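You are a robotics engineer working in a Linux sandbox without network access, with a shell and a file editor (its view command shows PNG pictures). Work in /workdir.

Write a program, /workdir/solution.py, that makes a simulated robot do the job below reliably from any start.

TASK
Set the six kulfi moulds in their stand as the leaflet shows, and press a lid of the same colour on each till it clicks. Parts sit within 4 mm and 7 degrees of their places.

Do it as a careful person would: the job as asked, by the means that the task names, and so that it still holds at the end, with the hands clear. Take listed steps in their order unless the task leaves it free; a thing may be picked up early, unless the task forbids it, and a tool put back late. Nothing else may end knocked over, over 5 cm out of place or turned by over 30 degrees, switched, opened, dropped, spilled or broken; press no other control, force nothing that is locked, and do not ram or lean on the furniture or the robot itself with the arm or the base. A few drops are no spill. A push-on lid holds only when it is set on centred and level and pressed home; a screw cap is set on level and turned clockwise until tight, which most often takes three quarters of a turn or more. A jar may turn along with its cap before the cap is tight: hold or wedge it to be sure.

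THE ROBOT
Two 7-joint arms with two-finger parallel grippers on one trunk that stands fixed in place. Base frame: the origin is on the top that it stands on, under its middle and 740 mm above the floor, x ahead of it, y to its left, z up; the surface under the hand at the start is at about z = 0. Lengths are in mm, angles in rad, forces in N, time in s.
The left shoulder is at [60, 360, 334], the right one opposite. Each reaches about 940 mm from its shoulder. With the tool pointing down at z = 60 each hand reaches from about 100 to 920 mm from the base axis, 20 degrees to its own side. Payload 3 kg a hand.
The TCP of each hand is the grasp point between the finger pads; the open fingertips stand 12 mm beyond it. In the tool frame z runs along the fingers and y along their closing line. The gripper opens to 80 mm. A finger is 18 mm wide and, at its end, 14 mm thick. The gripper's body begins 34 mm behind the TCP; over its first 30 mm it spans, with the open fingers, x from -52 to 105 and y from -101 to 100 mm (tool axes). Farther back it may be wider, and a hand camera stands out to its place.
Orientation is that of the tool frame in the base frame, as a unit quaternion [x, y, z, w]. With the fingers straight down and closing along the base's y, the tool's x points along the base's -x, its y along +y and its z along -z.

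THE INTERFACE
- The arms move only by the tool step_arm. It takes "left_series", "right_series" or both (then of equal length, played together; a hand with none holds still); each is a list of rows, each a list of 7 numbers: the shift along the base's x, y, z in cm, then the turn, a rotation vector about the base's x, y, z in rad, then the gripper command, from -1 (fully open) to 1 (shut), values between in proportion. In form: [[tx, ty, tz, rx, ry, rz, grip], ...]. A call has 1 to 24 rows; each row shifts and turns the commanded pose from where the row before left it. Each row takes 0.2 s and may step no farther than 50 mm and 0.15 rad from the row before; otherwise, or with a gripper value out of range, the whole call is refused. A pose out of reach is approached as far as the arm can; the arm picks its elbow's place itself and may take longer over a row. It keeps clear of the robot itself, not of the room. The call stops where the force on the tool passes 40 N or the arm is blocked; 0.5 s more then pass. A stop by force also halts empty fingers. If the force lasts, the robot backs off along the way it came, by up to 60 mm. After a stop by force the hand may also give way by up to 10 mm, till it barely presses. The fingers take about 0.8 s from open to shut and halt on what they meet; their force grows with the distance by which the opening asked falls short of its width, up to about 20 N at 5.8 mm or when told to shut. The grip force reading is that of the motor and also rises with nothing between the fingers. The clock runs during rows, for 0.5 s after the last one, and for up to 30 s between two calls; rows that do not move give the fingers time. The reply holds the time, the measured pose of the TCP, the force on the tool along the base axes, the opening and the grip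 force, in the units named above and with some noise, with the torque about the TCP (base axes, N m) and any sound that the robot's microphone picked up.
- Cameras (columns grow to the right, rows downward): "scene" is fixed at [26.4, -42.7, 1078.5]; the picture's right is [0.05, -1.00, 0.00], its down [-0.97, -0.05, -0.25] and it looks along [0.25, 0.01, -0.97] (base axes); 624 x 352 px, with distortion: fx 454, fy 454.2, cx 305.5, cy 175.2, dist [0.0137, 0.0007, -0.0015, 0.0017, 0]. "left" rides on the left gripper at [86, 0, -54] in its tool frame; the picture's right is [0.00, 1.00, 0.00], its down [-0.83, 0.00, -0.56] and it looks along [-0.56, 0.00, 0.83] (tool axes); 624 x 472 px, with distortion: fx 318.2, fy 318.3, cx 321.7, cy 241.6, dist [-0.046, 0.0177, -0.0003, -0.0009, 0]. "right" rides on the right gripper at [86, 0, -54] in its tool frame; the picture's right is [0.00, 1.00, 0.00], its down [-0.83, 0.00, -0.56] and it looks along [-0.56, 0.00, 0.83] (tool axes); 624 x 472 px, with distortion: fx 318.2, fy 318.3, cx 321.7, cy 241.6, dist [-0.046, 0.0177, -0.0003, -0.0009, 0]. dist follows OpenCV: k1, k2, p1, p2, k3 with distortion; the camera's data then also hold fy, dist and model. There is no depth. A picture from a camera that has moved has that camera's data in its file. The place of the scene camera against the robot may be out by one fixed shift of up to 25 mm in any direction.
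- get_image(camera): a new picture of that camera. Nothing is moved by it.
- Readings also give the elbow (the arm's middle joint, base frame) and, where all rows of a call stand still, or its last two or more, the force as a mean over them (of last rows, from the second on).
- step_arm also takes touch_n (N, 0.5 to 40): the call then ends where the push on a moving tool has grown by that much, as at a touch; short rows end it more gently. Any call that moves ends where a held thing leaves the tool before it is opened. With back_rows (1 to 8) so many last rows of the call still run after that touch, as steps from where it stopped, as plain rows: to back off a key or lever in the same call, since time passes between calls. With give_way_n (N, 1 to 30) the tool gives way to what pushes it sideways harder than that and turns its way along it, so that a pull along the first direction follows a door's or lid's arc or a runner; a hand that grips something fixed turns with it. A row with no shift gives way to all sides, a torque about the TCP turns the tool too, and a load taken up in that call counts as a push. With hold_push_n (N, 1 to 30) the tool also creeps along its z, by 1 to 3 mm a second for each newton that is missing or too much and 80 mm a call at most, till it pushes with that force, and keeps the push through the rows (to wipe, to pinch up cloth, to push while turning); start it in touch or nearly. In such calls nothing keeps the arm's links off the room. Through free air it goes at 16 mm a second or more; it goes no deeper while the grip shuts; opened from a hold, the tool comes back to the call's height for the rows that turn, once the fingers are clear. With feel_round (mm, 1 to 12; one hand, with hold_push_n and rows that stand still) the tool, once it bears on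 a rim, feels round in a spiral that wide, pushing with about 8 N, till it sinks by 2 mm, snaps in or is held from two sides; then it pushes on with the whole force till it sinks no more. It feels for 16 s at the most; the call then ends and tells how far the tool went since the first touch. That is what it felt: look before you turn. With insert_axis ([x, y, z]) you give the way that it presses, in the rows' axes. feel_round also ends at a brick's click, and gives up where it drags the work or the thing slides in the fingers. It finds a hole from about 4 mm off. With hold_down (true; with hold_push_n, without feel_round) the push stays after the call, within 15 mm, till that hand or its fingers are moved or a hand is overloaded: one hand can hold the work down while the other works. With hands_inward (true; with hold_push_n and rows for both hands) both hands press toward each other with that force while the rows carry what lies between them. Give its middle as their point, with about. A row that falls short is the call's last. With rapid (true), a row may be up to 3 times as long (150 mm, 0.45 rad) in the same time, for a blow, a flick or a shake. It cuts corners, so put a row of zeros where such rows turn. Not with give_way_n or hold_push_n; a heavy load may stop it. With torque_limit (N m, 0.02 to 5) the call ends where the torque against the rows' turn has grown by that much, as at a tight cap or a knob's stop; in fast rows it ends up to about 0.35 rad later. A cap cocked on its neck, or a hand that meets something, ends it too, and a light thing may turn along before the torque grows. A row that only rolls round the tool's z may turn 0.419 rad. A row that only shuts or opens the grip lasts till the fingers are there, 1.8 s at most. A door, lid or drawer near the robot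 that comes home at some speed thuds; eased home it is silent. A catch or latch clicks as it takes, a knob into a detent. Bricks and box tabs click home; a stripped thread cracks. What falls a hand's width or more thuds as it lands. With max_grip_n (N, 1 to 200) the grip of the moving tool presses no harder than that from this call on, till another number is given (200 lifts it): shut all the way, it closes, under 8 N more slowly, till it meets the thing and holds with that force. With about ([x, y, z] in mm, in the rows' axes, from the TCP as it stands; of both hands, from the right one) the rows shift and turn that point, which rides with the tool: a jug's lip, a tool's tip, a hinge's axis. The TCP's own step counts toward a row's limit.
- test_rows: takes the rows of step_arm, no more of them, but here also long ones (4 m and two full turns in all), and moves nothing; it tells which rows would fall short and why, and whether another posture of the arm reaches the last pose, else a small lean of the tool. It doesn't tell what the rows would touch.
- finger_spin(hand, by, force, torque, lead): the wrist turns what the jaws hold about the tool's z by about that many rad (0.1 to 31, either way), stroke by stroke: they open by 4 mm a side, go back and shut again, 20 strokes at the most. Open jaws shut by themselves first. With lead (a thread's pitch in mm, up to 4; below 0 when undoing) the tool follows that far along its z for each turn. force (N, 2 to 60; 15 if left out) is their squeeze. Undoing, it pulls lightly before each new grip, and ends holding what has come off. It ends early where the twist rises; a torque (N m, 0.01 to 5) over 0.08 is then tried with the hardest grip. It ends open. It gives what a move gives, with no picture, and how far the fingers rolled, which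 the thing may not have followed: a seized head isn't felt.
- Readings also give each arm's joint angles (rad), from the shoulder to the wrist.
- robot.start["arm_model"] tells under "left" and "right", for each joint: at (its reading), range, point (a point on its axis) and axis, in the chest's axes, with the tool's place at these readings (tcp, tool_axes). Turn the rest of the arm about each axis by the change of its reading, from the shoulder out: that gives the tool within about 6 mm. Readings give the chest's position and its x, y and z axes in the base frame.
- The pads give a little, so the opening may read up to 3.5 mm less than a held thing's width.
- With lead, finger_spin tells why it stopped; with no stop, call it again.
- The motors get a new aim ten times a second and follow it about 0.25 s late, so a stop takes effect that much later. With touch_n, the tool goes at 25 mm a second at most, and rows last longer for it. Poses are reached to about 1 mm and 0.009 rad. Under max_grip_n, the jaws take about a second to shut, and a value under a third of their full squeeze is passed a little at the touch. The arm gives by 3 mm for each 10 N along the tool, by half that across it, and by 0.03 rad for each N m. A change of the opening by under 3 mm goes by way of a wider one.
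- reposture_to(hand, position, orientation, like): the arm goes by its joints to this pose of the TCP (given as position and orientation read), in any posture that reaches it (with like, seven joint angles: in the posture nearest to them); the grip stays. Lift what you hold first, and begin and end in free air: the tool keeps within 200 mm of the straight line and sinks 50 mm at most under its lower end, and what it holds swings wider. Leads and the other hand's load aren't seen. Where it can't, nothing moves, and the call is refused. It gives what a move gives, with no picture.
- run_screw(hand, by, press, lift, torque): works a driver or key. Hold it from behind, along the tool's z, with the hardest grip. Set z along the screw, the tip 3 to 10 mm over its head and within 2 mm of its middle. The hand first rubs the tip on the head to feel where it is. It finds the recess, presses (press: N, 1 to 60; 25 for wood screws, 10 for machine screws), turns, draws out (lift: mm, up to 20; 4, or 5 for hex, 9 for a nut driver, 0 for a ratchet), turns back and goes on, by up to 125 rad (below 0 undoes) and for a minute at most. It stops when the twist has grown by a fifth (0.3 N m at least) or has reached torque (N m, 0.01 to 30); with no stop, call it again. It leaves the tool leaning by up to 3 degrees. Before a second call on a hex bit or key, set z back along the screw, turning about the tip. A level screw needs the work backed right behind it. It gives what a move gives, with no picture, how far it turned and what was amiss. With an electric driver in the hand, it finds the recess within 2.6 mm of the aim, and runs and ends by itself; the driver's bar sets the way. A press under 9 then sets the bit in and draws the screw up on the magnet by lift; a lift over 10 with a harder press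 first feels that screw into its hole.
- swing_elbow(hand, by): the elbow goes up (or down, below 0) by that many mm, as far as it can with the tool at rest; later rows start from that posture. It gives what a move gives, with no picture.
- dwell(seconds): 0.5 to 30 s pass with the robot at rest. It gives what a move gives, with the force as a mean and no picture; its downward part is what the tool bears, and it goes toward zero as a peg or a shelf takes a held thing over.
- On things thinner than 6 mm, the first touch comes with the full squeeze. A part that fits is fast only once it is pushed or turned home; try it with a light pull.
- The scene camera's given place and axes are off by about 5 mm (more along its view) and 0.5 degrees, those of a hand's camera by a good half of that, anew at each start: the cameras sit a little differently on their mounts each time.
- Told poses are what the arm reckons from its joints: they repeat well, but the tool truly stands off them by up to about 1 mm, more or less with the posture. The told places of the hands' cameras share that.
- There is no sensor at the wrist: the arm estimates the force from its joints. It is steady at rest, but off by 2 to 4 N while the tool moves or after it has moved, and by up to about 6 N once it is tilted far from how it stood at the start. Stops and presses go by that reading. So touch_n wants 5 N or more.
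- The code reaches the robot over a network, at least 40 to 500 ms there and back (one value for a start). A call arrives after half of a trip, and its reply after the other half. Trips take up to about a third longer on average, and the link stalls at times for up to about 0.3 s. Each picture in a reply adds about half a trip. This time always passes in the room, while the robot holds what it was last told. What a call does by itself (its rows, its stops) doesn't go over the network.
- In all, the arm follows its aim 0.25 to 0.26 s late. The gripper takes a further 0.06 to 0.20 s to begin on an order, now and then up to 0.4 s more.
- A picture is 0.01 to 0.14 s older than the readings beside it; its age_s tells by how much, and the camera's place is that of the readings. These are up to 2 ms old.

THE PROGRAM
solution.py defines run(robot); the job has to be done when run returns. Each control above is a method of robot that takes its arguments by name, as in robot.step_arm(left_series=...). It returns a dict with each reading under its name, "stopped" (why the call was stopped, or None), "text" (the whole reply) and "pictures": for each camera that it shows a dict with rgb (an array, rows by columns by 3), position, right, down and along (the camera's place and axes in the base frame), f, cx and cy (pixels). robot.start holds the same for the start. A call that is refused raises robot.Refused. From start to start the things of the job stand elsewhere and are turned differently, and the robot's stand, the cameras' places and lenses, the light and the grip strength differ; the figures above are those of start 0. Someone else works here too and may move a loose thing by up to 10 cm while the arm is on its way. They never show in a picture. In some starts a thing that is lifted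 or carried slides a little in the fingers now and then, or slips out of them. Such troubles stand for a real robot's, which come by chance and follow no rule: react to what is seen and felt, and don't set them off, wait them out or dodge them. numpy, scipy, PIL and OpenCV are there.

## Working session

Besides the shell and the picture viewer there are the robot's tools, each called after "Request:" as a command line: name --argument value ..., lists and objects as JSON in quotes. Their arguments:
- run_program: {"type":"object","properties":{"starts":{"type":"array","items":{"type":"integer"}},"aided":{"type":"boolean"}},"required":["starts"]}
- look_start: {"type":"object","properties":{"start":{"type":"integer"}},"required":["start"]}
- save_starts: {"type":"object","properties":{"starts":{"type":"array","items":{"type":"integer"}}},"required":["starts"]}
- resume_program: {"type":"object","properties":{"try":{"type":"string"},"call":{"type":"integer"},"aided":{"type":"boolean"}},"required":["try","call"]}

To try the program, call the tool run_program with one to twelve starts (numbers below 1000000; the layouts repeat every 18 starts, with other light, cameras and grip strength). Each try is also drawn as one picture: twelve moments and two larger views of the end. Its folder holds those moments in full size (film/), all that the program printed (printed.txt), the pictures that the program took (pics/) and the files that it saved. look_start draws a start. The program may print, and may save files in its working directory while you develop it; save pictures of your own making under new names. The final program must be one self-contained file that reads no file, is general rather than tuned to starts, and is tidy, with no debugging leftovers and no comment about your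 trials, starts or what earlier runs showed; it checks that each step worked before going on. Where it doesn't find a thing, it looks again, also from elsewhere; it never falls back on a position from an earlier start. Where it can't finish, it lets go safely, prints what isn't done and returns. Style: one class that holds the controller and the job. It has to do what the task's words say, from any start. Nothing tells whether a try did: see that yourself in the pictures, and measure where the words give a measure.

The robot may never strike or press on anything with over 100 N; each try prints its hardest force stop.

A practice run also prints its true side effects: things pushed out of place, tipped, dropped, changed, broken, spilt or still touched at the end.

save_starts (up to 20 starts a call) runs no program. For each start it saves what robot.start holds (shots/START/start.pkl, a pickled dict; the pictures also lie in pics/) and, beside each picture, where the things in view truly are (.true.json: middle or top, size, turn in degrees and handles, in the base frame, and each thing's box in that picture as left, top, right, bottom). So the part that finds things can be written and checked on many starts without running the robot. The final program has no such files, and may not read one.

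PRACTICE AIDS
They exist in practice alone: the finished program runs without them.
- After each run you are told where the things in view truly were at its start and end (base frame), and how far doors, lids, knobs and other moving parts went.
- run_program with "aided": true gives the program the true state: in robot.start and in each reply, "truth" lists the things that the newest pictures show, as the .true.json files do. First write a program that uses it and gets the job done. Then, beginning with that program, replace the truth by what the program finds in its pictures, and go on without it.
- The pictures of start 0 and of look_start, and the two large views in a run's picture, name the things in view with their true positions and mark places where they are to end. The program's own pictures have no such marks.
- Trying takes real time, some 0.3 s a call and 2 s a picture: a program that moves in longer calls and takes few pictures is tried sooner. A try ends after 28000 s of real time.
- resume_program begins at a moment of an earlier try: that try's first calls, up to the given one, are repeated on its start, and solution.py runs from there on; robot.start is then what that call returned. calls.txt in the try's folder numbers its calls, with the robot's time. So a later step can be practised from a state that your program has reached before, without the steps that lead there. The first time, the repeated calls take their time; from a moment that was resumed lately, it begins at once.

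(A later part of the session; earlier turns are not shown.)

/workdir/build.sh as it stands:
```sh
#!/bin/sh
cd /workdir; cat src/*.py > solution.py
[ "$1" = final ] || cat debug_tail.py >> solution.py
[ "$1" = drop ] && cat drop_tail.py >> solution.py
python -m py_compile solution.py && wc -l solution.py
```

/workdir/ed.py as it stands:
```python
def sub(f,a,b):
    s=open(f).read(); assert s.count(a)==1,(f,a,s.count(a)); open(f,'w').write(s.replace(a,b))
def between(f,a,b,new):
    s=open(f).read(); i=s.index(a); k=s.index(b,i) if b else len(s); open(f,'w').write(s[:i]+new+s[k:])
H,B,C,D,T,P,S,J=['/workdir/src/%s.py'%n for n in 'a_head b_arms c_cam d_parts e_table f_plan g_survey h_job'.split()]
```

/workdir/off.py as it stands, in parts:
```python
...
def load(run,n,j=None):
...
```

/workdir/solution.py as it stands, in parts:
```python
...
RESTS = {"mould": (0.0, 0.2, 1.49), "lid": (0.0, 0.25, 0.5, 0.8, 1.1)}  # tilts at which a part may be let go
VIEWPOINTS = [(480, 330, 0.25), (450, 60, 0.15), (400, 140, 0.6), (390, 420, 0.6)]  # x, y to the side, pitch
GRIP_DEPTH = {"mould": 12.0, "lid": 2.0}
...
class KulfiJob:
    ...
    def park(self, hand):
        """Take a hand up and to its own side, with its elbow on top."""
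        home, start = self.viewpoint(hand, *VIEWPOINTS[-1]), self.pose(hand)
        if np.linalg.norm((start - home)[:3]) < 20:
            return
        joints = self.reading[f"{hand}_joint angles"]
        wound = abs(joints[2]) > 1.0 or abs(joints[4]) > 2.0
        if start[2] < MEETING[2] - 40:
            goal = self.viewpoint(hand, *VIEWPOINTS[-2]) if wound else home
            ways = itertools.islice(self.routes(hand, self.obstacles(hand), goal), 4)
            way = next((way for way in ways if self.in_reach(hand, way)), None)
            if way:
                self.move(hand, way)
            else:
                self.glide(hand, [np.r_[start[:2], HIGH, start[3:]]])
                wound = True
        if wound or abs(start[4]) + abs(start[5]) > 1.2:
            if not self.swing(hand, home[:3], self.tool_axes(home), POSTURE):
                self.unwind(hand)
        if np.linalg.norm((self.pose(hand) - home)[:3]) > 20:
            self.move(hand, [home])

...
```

View /workdir/runs/036_start106/film.png

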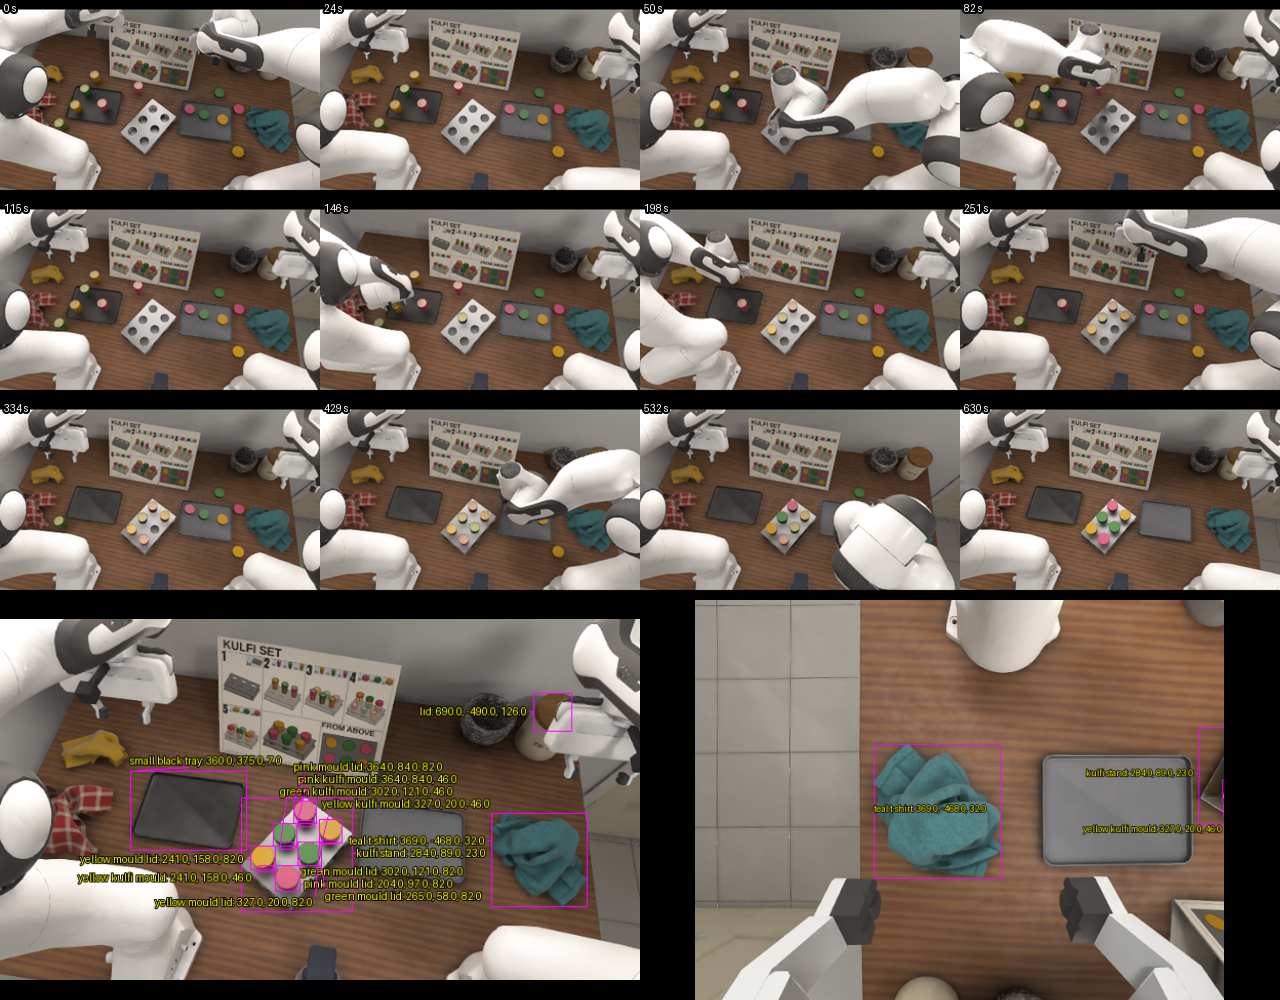

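View /workdir/runs/036_start111/film.png

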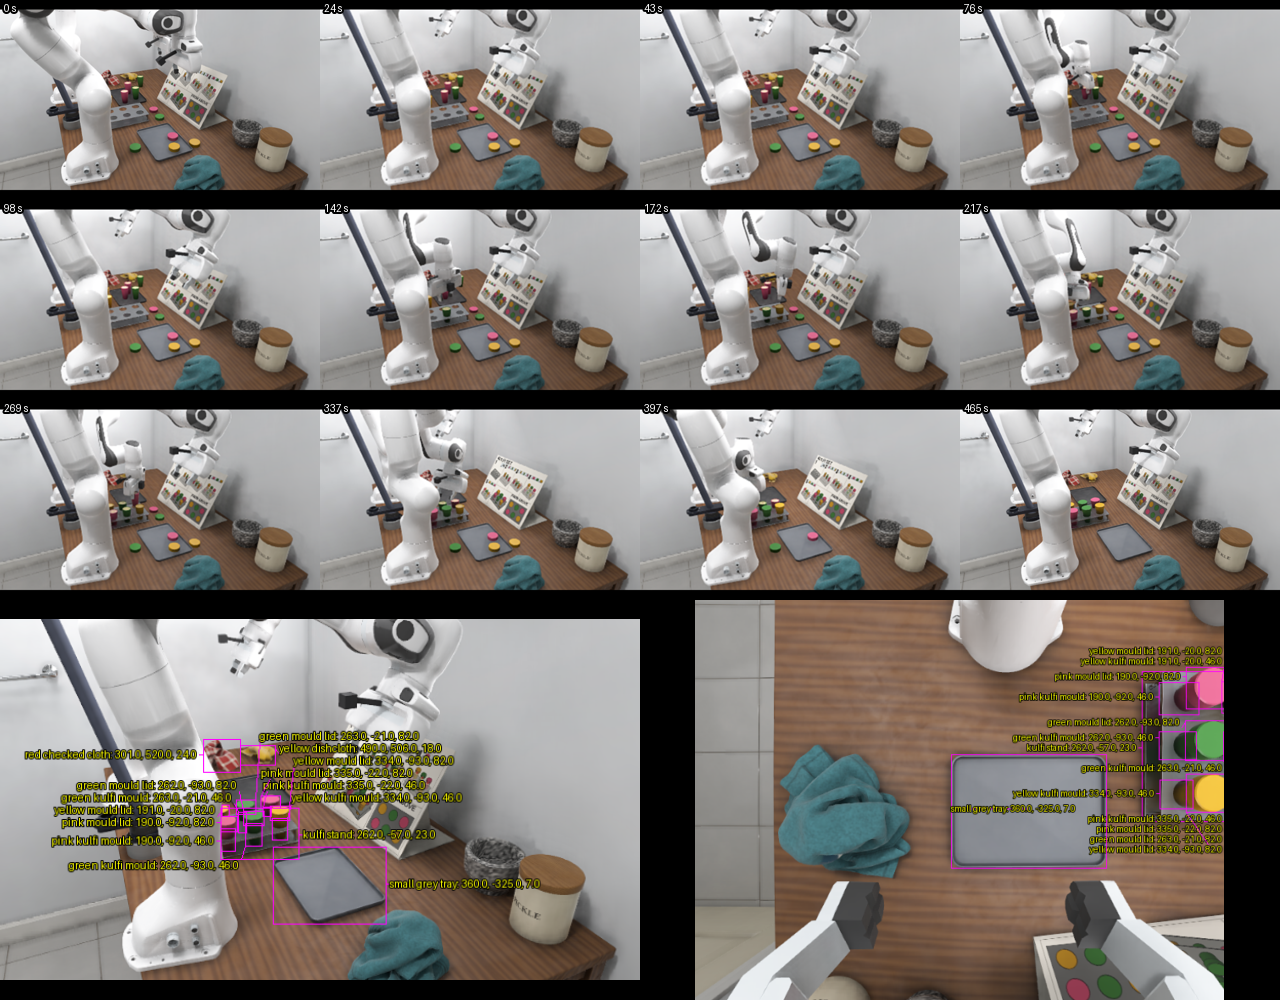

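```bash
cd /workdir && ls runs/036_start106/pics | grep png | tr '\n' ' ' | cut -c1-900; echo; grep -c get_image runs/036_start106/calls.txt; python - <<'EOF'
import json,glob,cv2,numpy as np
for s in (106,104,111):
    fs=sorted(glob.glob(f'runs/036_start{s}/pics/*.json'))
    print(s,[(f.split('/')[-1][:-5],[round(x) for x in json.load(open(f))['position']]) for f in fs if 'scene' not in f][14:{106:64,104:42,111:20}[s]])
EOF
```

```text
000_left.png 000_right.png 000_scene.png 009_left.png 012_left.png 014_left.png 016_left.png 019_right.png 021_right.png 023_right.png 026_right.png 030_left.png 033_left.png 037_left.png 043_right.png 047_right.png 050_right.png 057_left.png 060_left.png 070_left.png 073_left.png 075_left.png 077_left.png 081_right.png 083_right.png 085_right.png 088_right.png 093_left.png 096_left.png 101_left.png 110_left.png 113_left.png 116_left.png 121_left.png 129_left.png 133_left.png 135_left.png 141_left.png 149_left.png 152_left.png 155_left.png 160_left.png 168_left.png 171_left.png 174_left.png 185_left.png 187_left.png 189_left.png 191_left.png 194_right.png 197_right.png 199_right.png 201_right.png 206_left.png 208_left.png 213_left.png 221_left.png 228_left.png 231_left.png 233_left.png 235_left.png 238_right.png 240_right.png 242_right.png 244_right.png 250_left.png 252_left.png 254_left

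107
106 [('047_right', [246, 10, 245]), ('050_right', [359, 43, 244]), ('057_left', [383, 201, 220]), ('060_left', [382, 198, 120]), ('070_left', [380, 400, 424]), ('073_left', [343, 130, 417]), ('075_left', [329, 209, 444]), ('077_left', [319, 450, 444]), ('081_right', [380, -401, 425]), ('083_right', [344, -131, 416]), ('085_right', [330, -212, 444]), ('088_right', [319, -451, 443]), ('093_left', [323, 406, 219]), ('096_left', [322, 406, 124]), ('101_left', [241, 180, 219]), ('110_left', [241, 179, 208]), ('113_left', [252, 404, 236]), ('116_left', [255, 404, 141]), ('121_left', [183, 202, 236]), ('129_left', [184, 201, 226]), ('133_left', [380, 156, 219]), ('135_left', [379, 156, 121]), ('141_left', [292, 128, 220]), ('149_left', [292, 128, 209]), ('152_left', [406, 397, 220]), ('155_left', [406, 395, 121]), ('160_left', [359, 99, 219]), ('168_left', [358, 99, 208]), ('171_left', [221, 485, 268]), ('174_left', [222, 486, 168]), ('185_left', [434, 279, 424]), ('187_left', [398, 10, 417]), ('189_left', [384, 90, 444]), ('191_left', [373, 369, 444]), ('194_right', [435, -281, 424]), ('197_right', [398, -11, 417]), ('199_right', [385, -92, 443]), ('201_right', [376, -371, 443]), ('206_left', [271, 331, 236]), ('208_left', [271, 331, 141]), ('213_left', [205, 169, 235]), ('221_left', [205, 168, 224]), ('228_left', [357, 240, 416]), ('231_left', [322, -32, 408]), ('233_left', [305, 50, 440]), ('235_left', [295, 330, 440]), ('238_right', [359, -241, 417]), ('240_right', [322, 29, 409]), ('242_right', [306, -51, 440]), ('244_right', [296, -331, 438])]
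104 [('047_right', [291, -140, 243]), ('050_right', [407, -147, 243]), ('057_left', [232, 95, 220]), ('060_left', [234, 97, 125]), ('066_left', [243, -40, 218]), ('075_left', [243, -37, 208]), ('079_left', [387, 178, 220]), ('081_left', [387, 180, 125]), ('087_left', [265, -104, 218]), ('096_left', [266, -105, 209]), ('100_left', [433, 259, 221]), ('102_left', [433, 258, 121]), ('108_left', [337, -116, 219]), ('116_left', [337, -116, 209]), ('120_left', [270, 293, 246]), ('122_left', [271, 294, 152]), ('128_left', [329, -86, 247]), ('139_left', [329, -86, 235]), ('143_left', [442, 340, 220]), ('146_left', [441, 342, 121]), ('151_left', [292, 14, 219]), ('159_left', [290, 14, 209]), ('162_left', [326, 219, 219]), ('172_left', [381, 400, 424]), ('175_left', [343, 128, 416]), ('177_left', [330, 211, 445]), ('179_left', [320, 450, 444]), ('182_right', [382, -398, 423])]
111 [('047_right', [214, -130, 245]), ('050_right', [329, -111, 244]), ('057_left', [236, 115, 221]), ('067_left', [380, 400, 425]), ('069_left', [342, 129, 417]), ('072_left', [329, 210, 444])]
```

```bash
cd /workdir && python - <<'EOF'
import cv2,numpy as np
R='runs/036_start%d/pics/%s.png'
L=[(106,'185_left'),(106,'191_left'),(106,'228_left'),(106,'235_left'),(104,'162_left'),(104,'177_left'),(111,'057_left'),(111,'072_left')]
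ims=[cv2.putText(cv2.resize(cv2.imread(R%x),None,fx=.62,fy=.62,interpolation=cv2.INTER_AREA),'%d %s'%x,(4,14),0,.5,(0,255,255),1) for x in L]
cv2.imwrite('v/m36.png',np.vstack([np.hstack(ims[:4]),np.hstack(ims[4:])]))
EOF
```

```text
(no output)
```

View /workdir/v/m36.png

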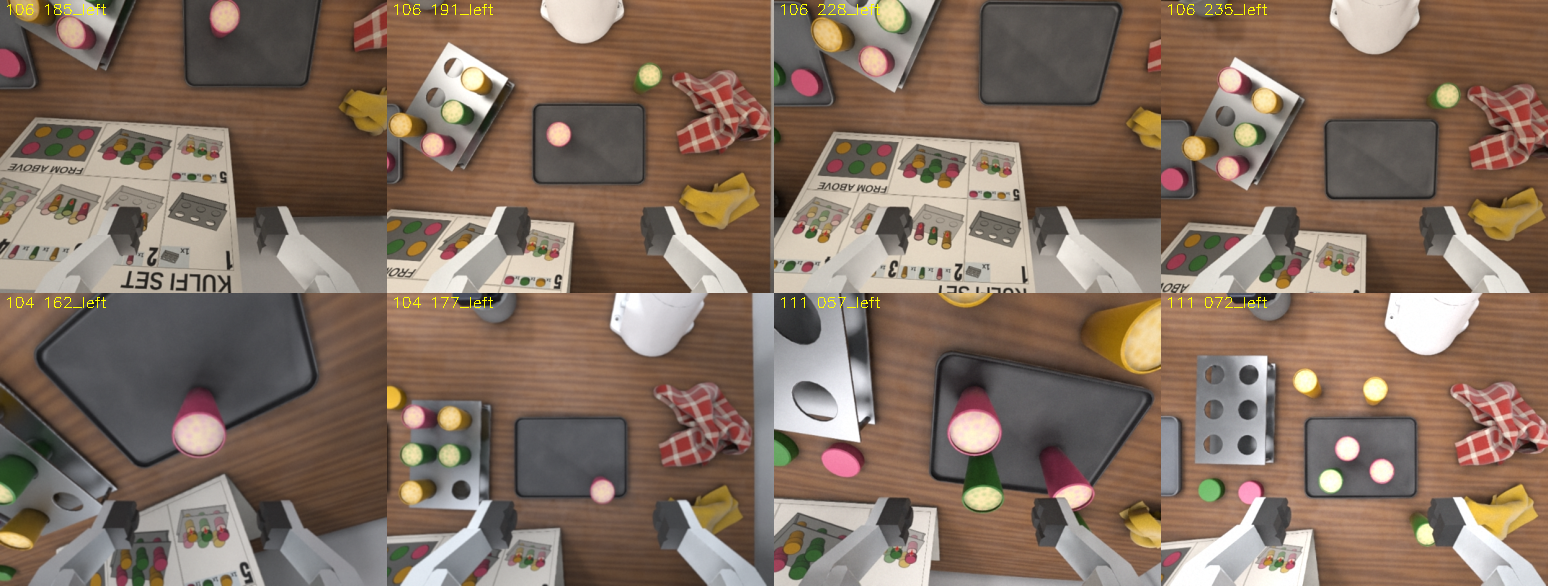

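```bash
cd /workdir && python - <<'EOF'
from ed import *
sub(H, "VIEWPOINTS = [(480, 330, 0.25), (450, 60, 0.15), (400, 140, 0.6), (390, 420, 0.6)]  # x, y to the side, pitch",
       "VIEWPOINTS = [(480, 330, 0.25), (450, 60, 0.15),  # x, y to the hand's side, pitch; the last is where it parks\n              (400, 140, 0.6), (395, 280, 0.6), (390, 420, 0.6)]")
sub(P, "VIEWPOINTS[-2]", "VIEWPOINTS[2]")
EOF
grep -n "VIEWPOINTS" src/*.py; ./build.sh final; cp solution.py final_v3.py; awk 'length > 120' solution.py
```

```text
src/a_head.py:59:VIEWPOINTS = [(480, 330, 0.25), (450, 60, 0.15),  # x, y to the hand's side, pitch; the last is where it parks
src/f_plan.py:16:        other = self.viewpoint(OTHER[hand], *VIEWPOINTS[-1])
src/f_plan.py:138:        home, start = self.viewpoint(hand, *VIEWPOINTS[-1]), self.pose(hand)
src/f_plan.py:144:            goal = self.viewpoint(hand, *VIEWPOINTS[2]) if wound else home
src/g_survey.py:12:            for x, y, pitch in np.add(VIEWPOINTS, shift):
1464 solution.py
```

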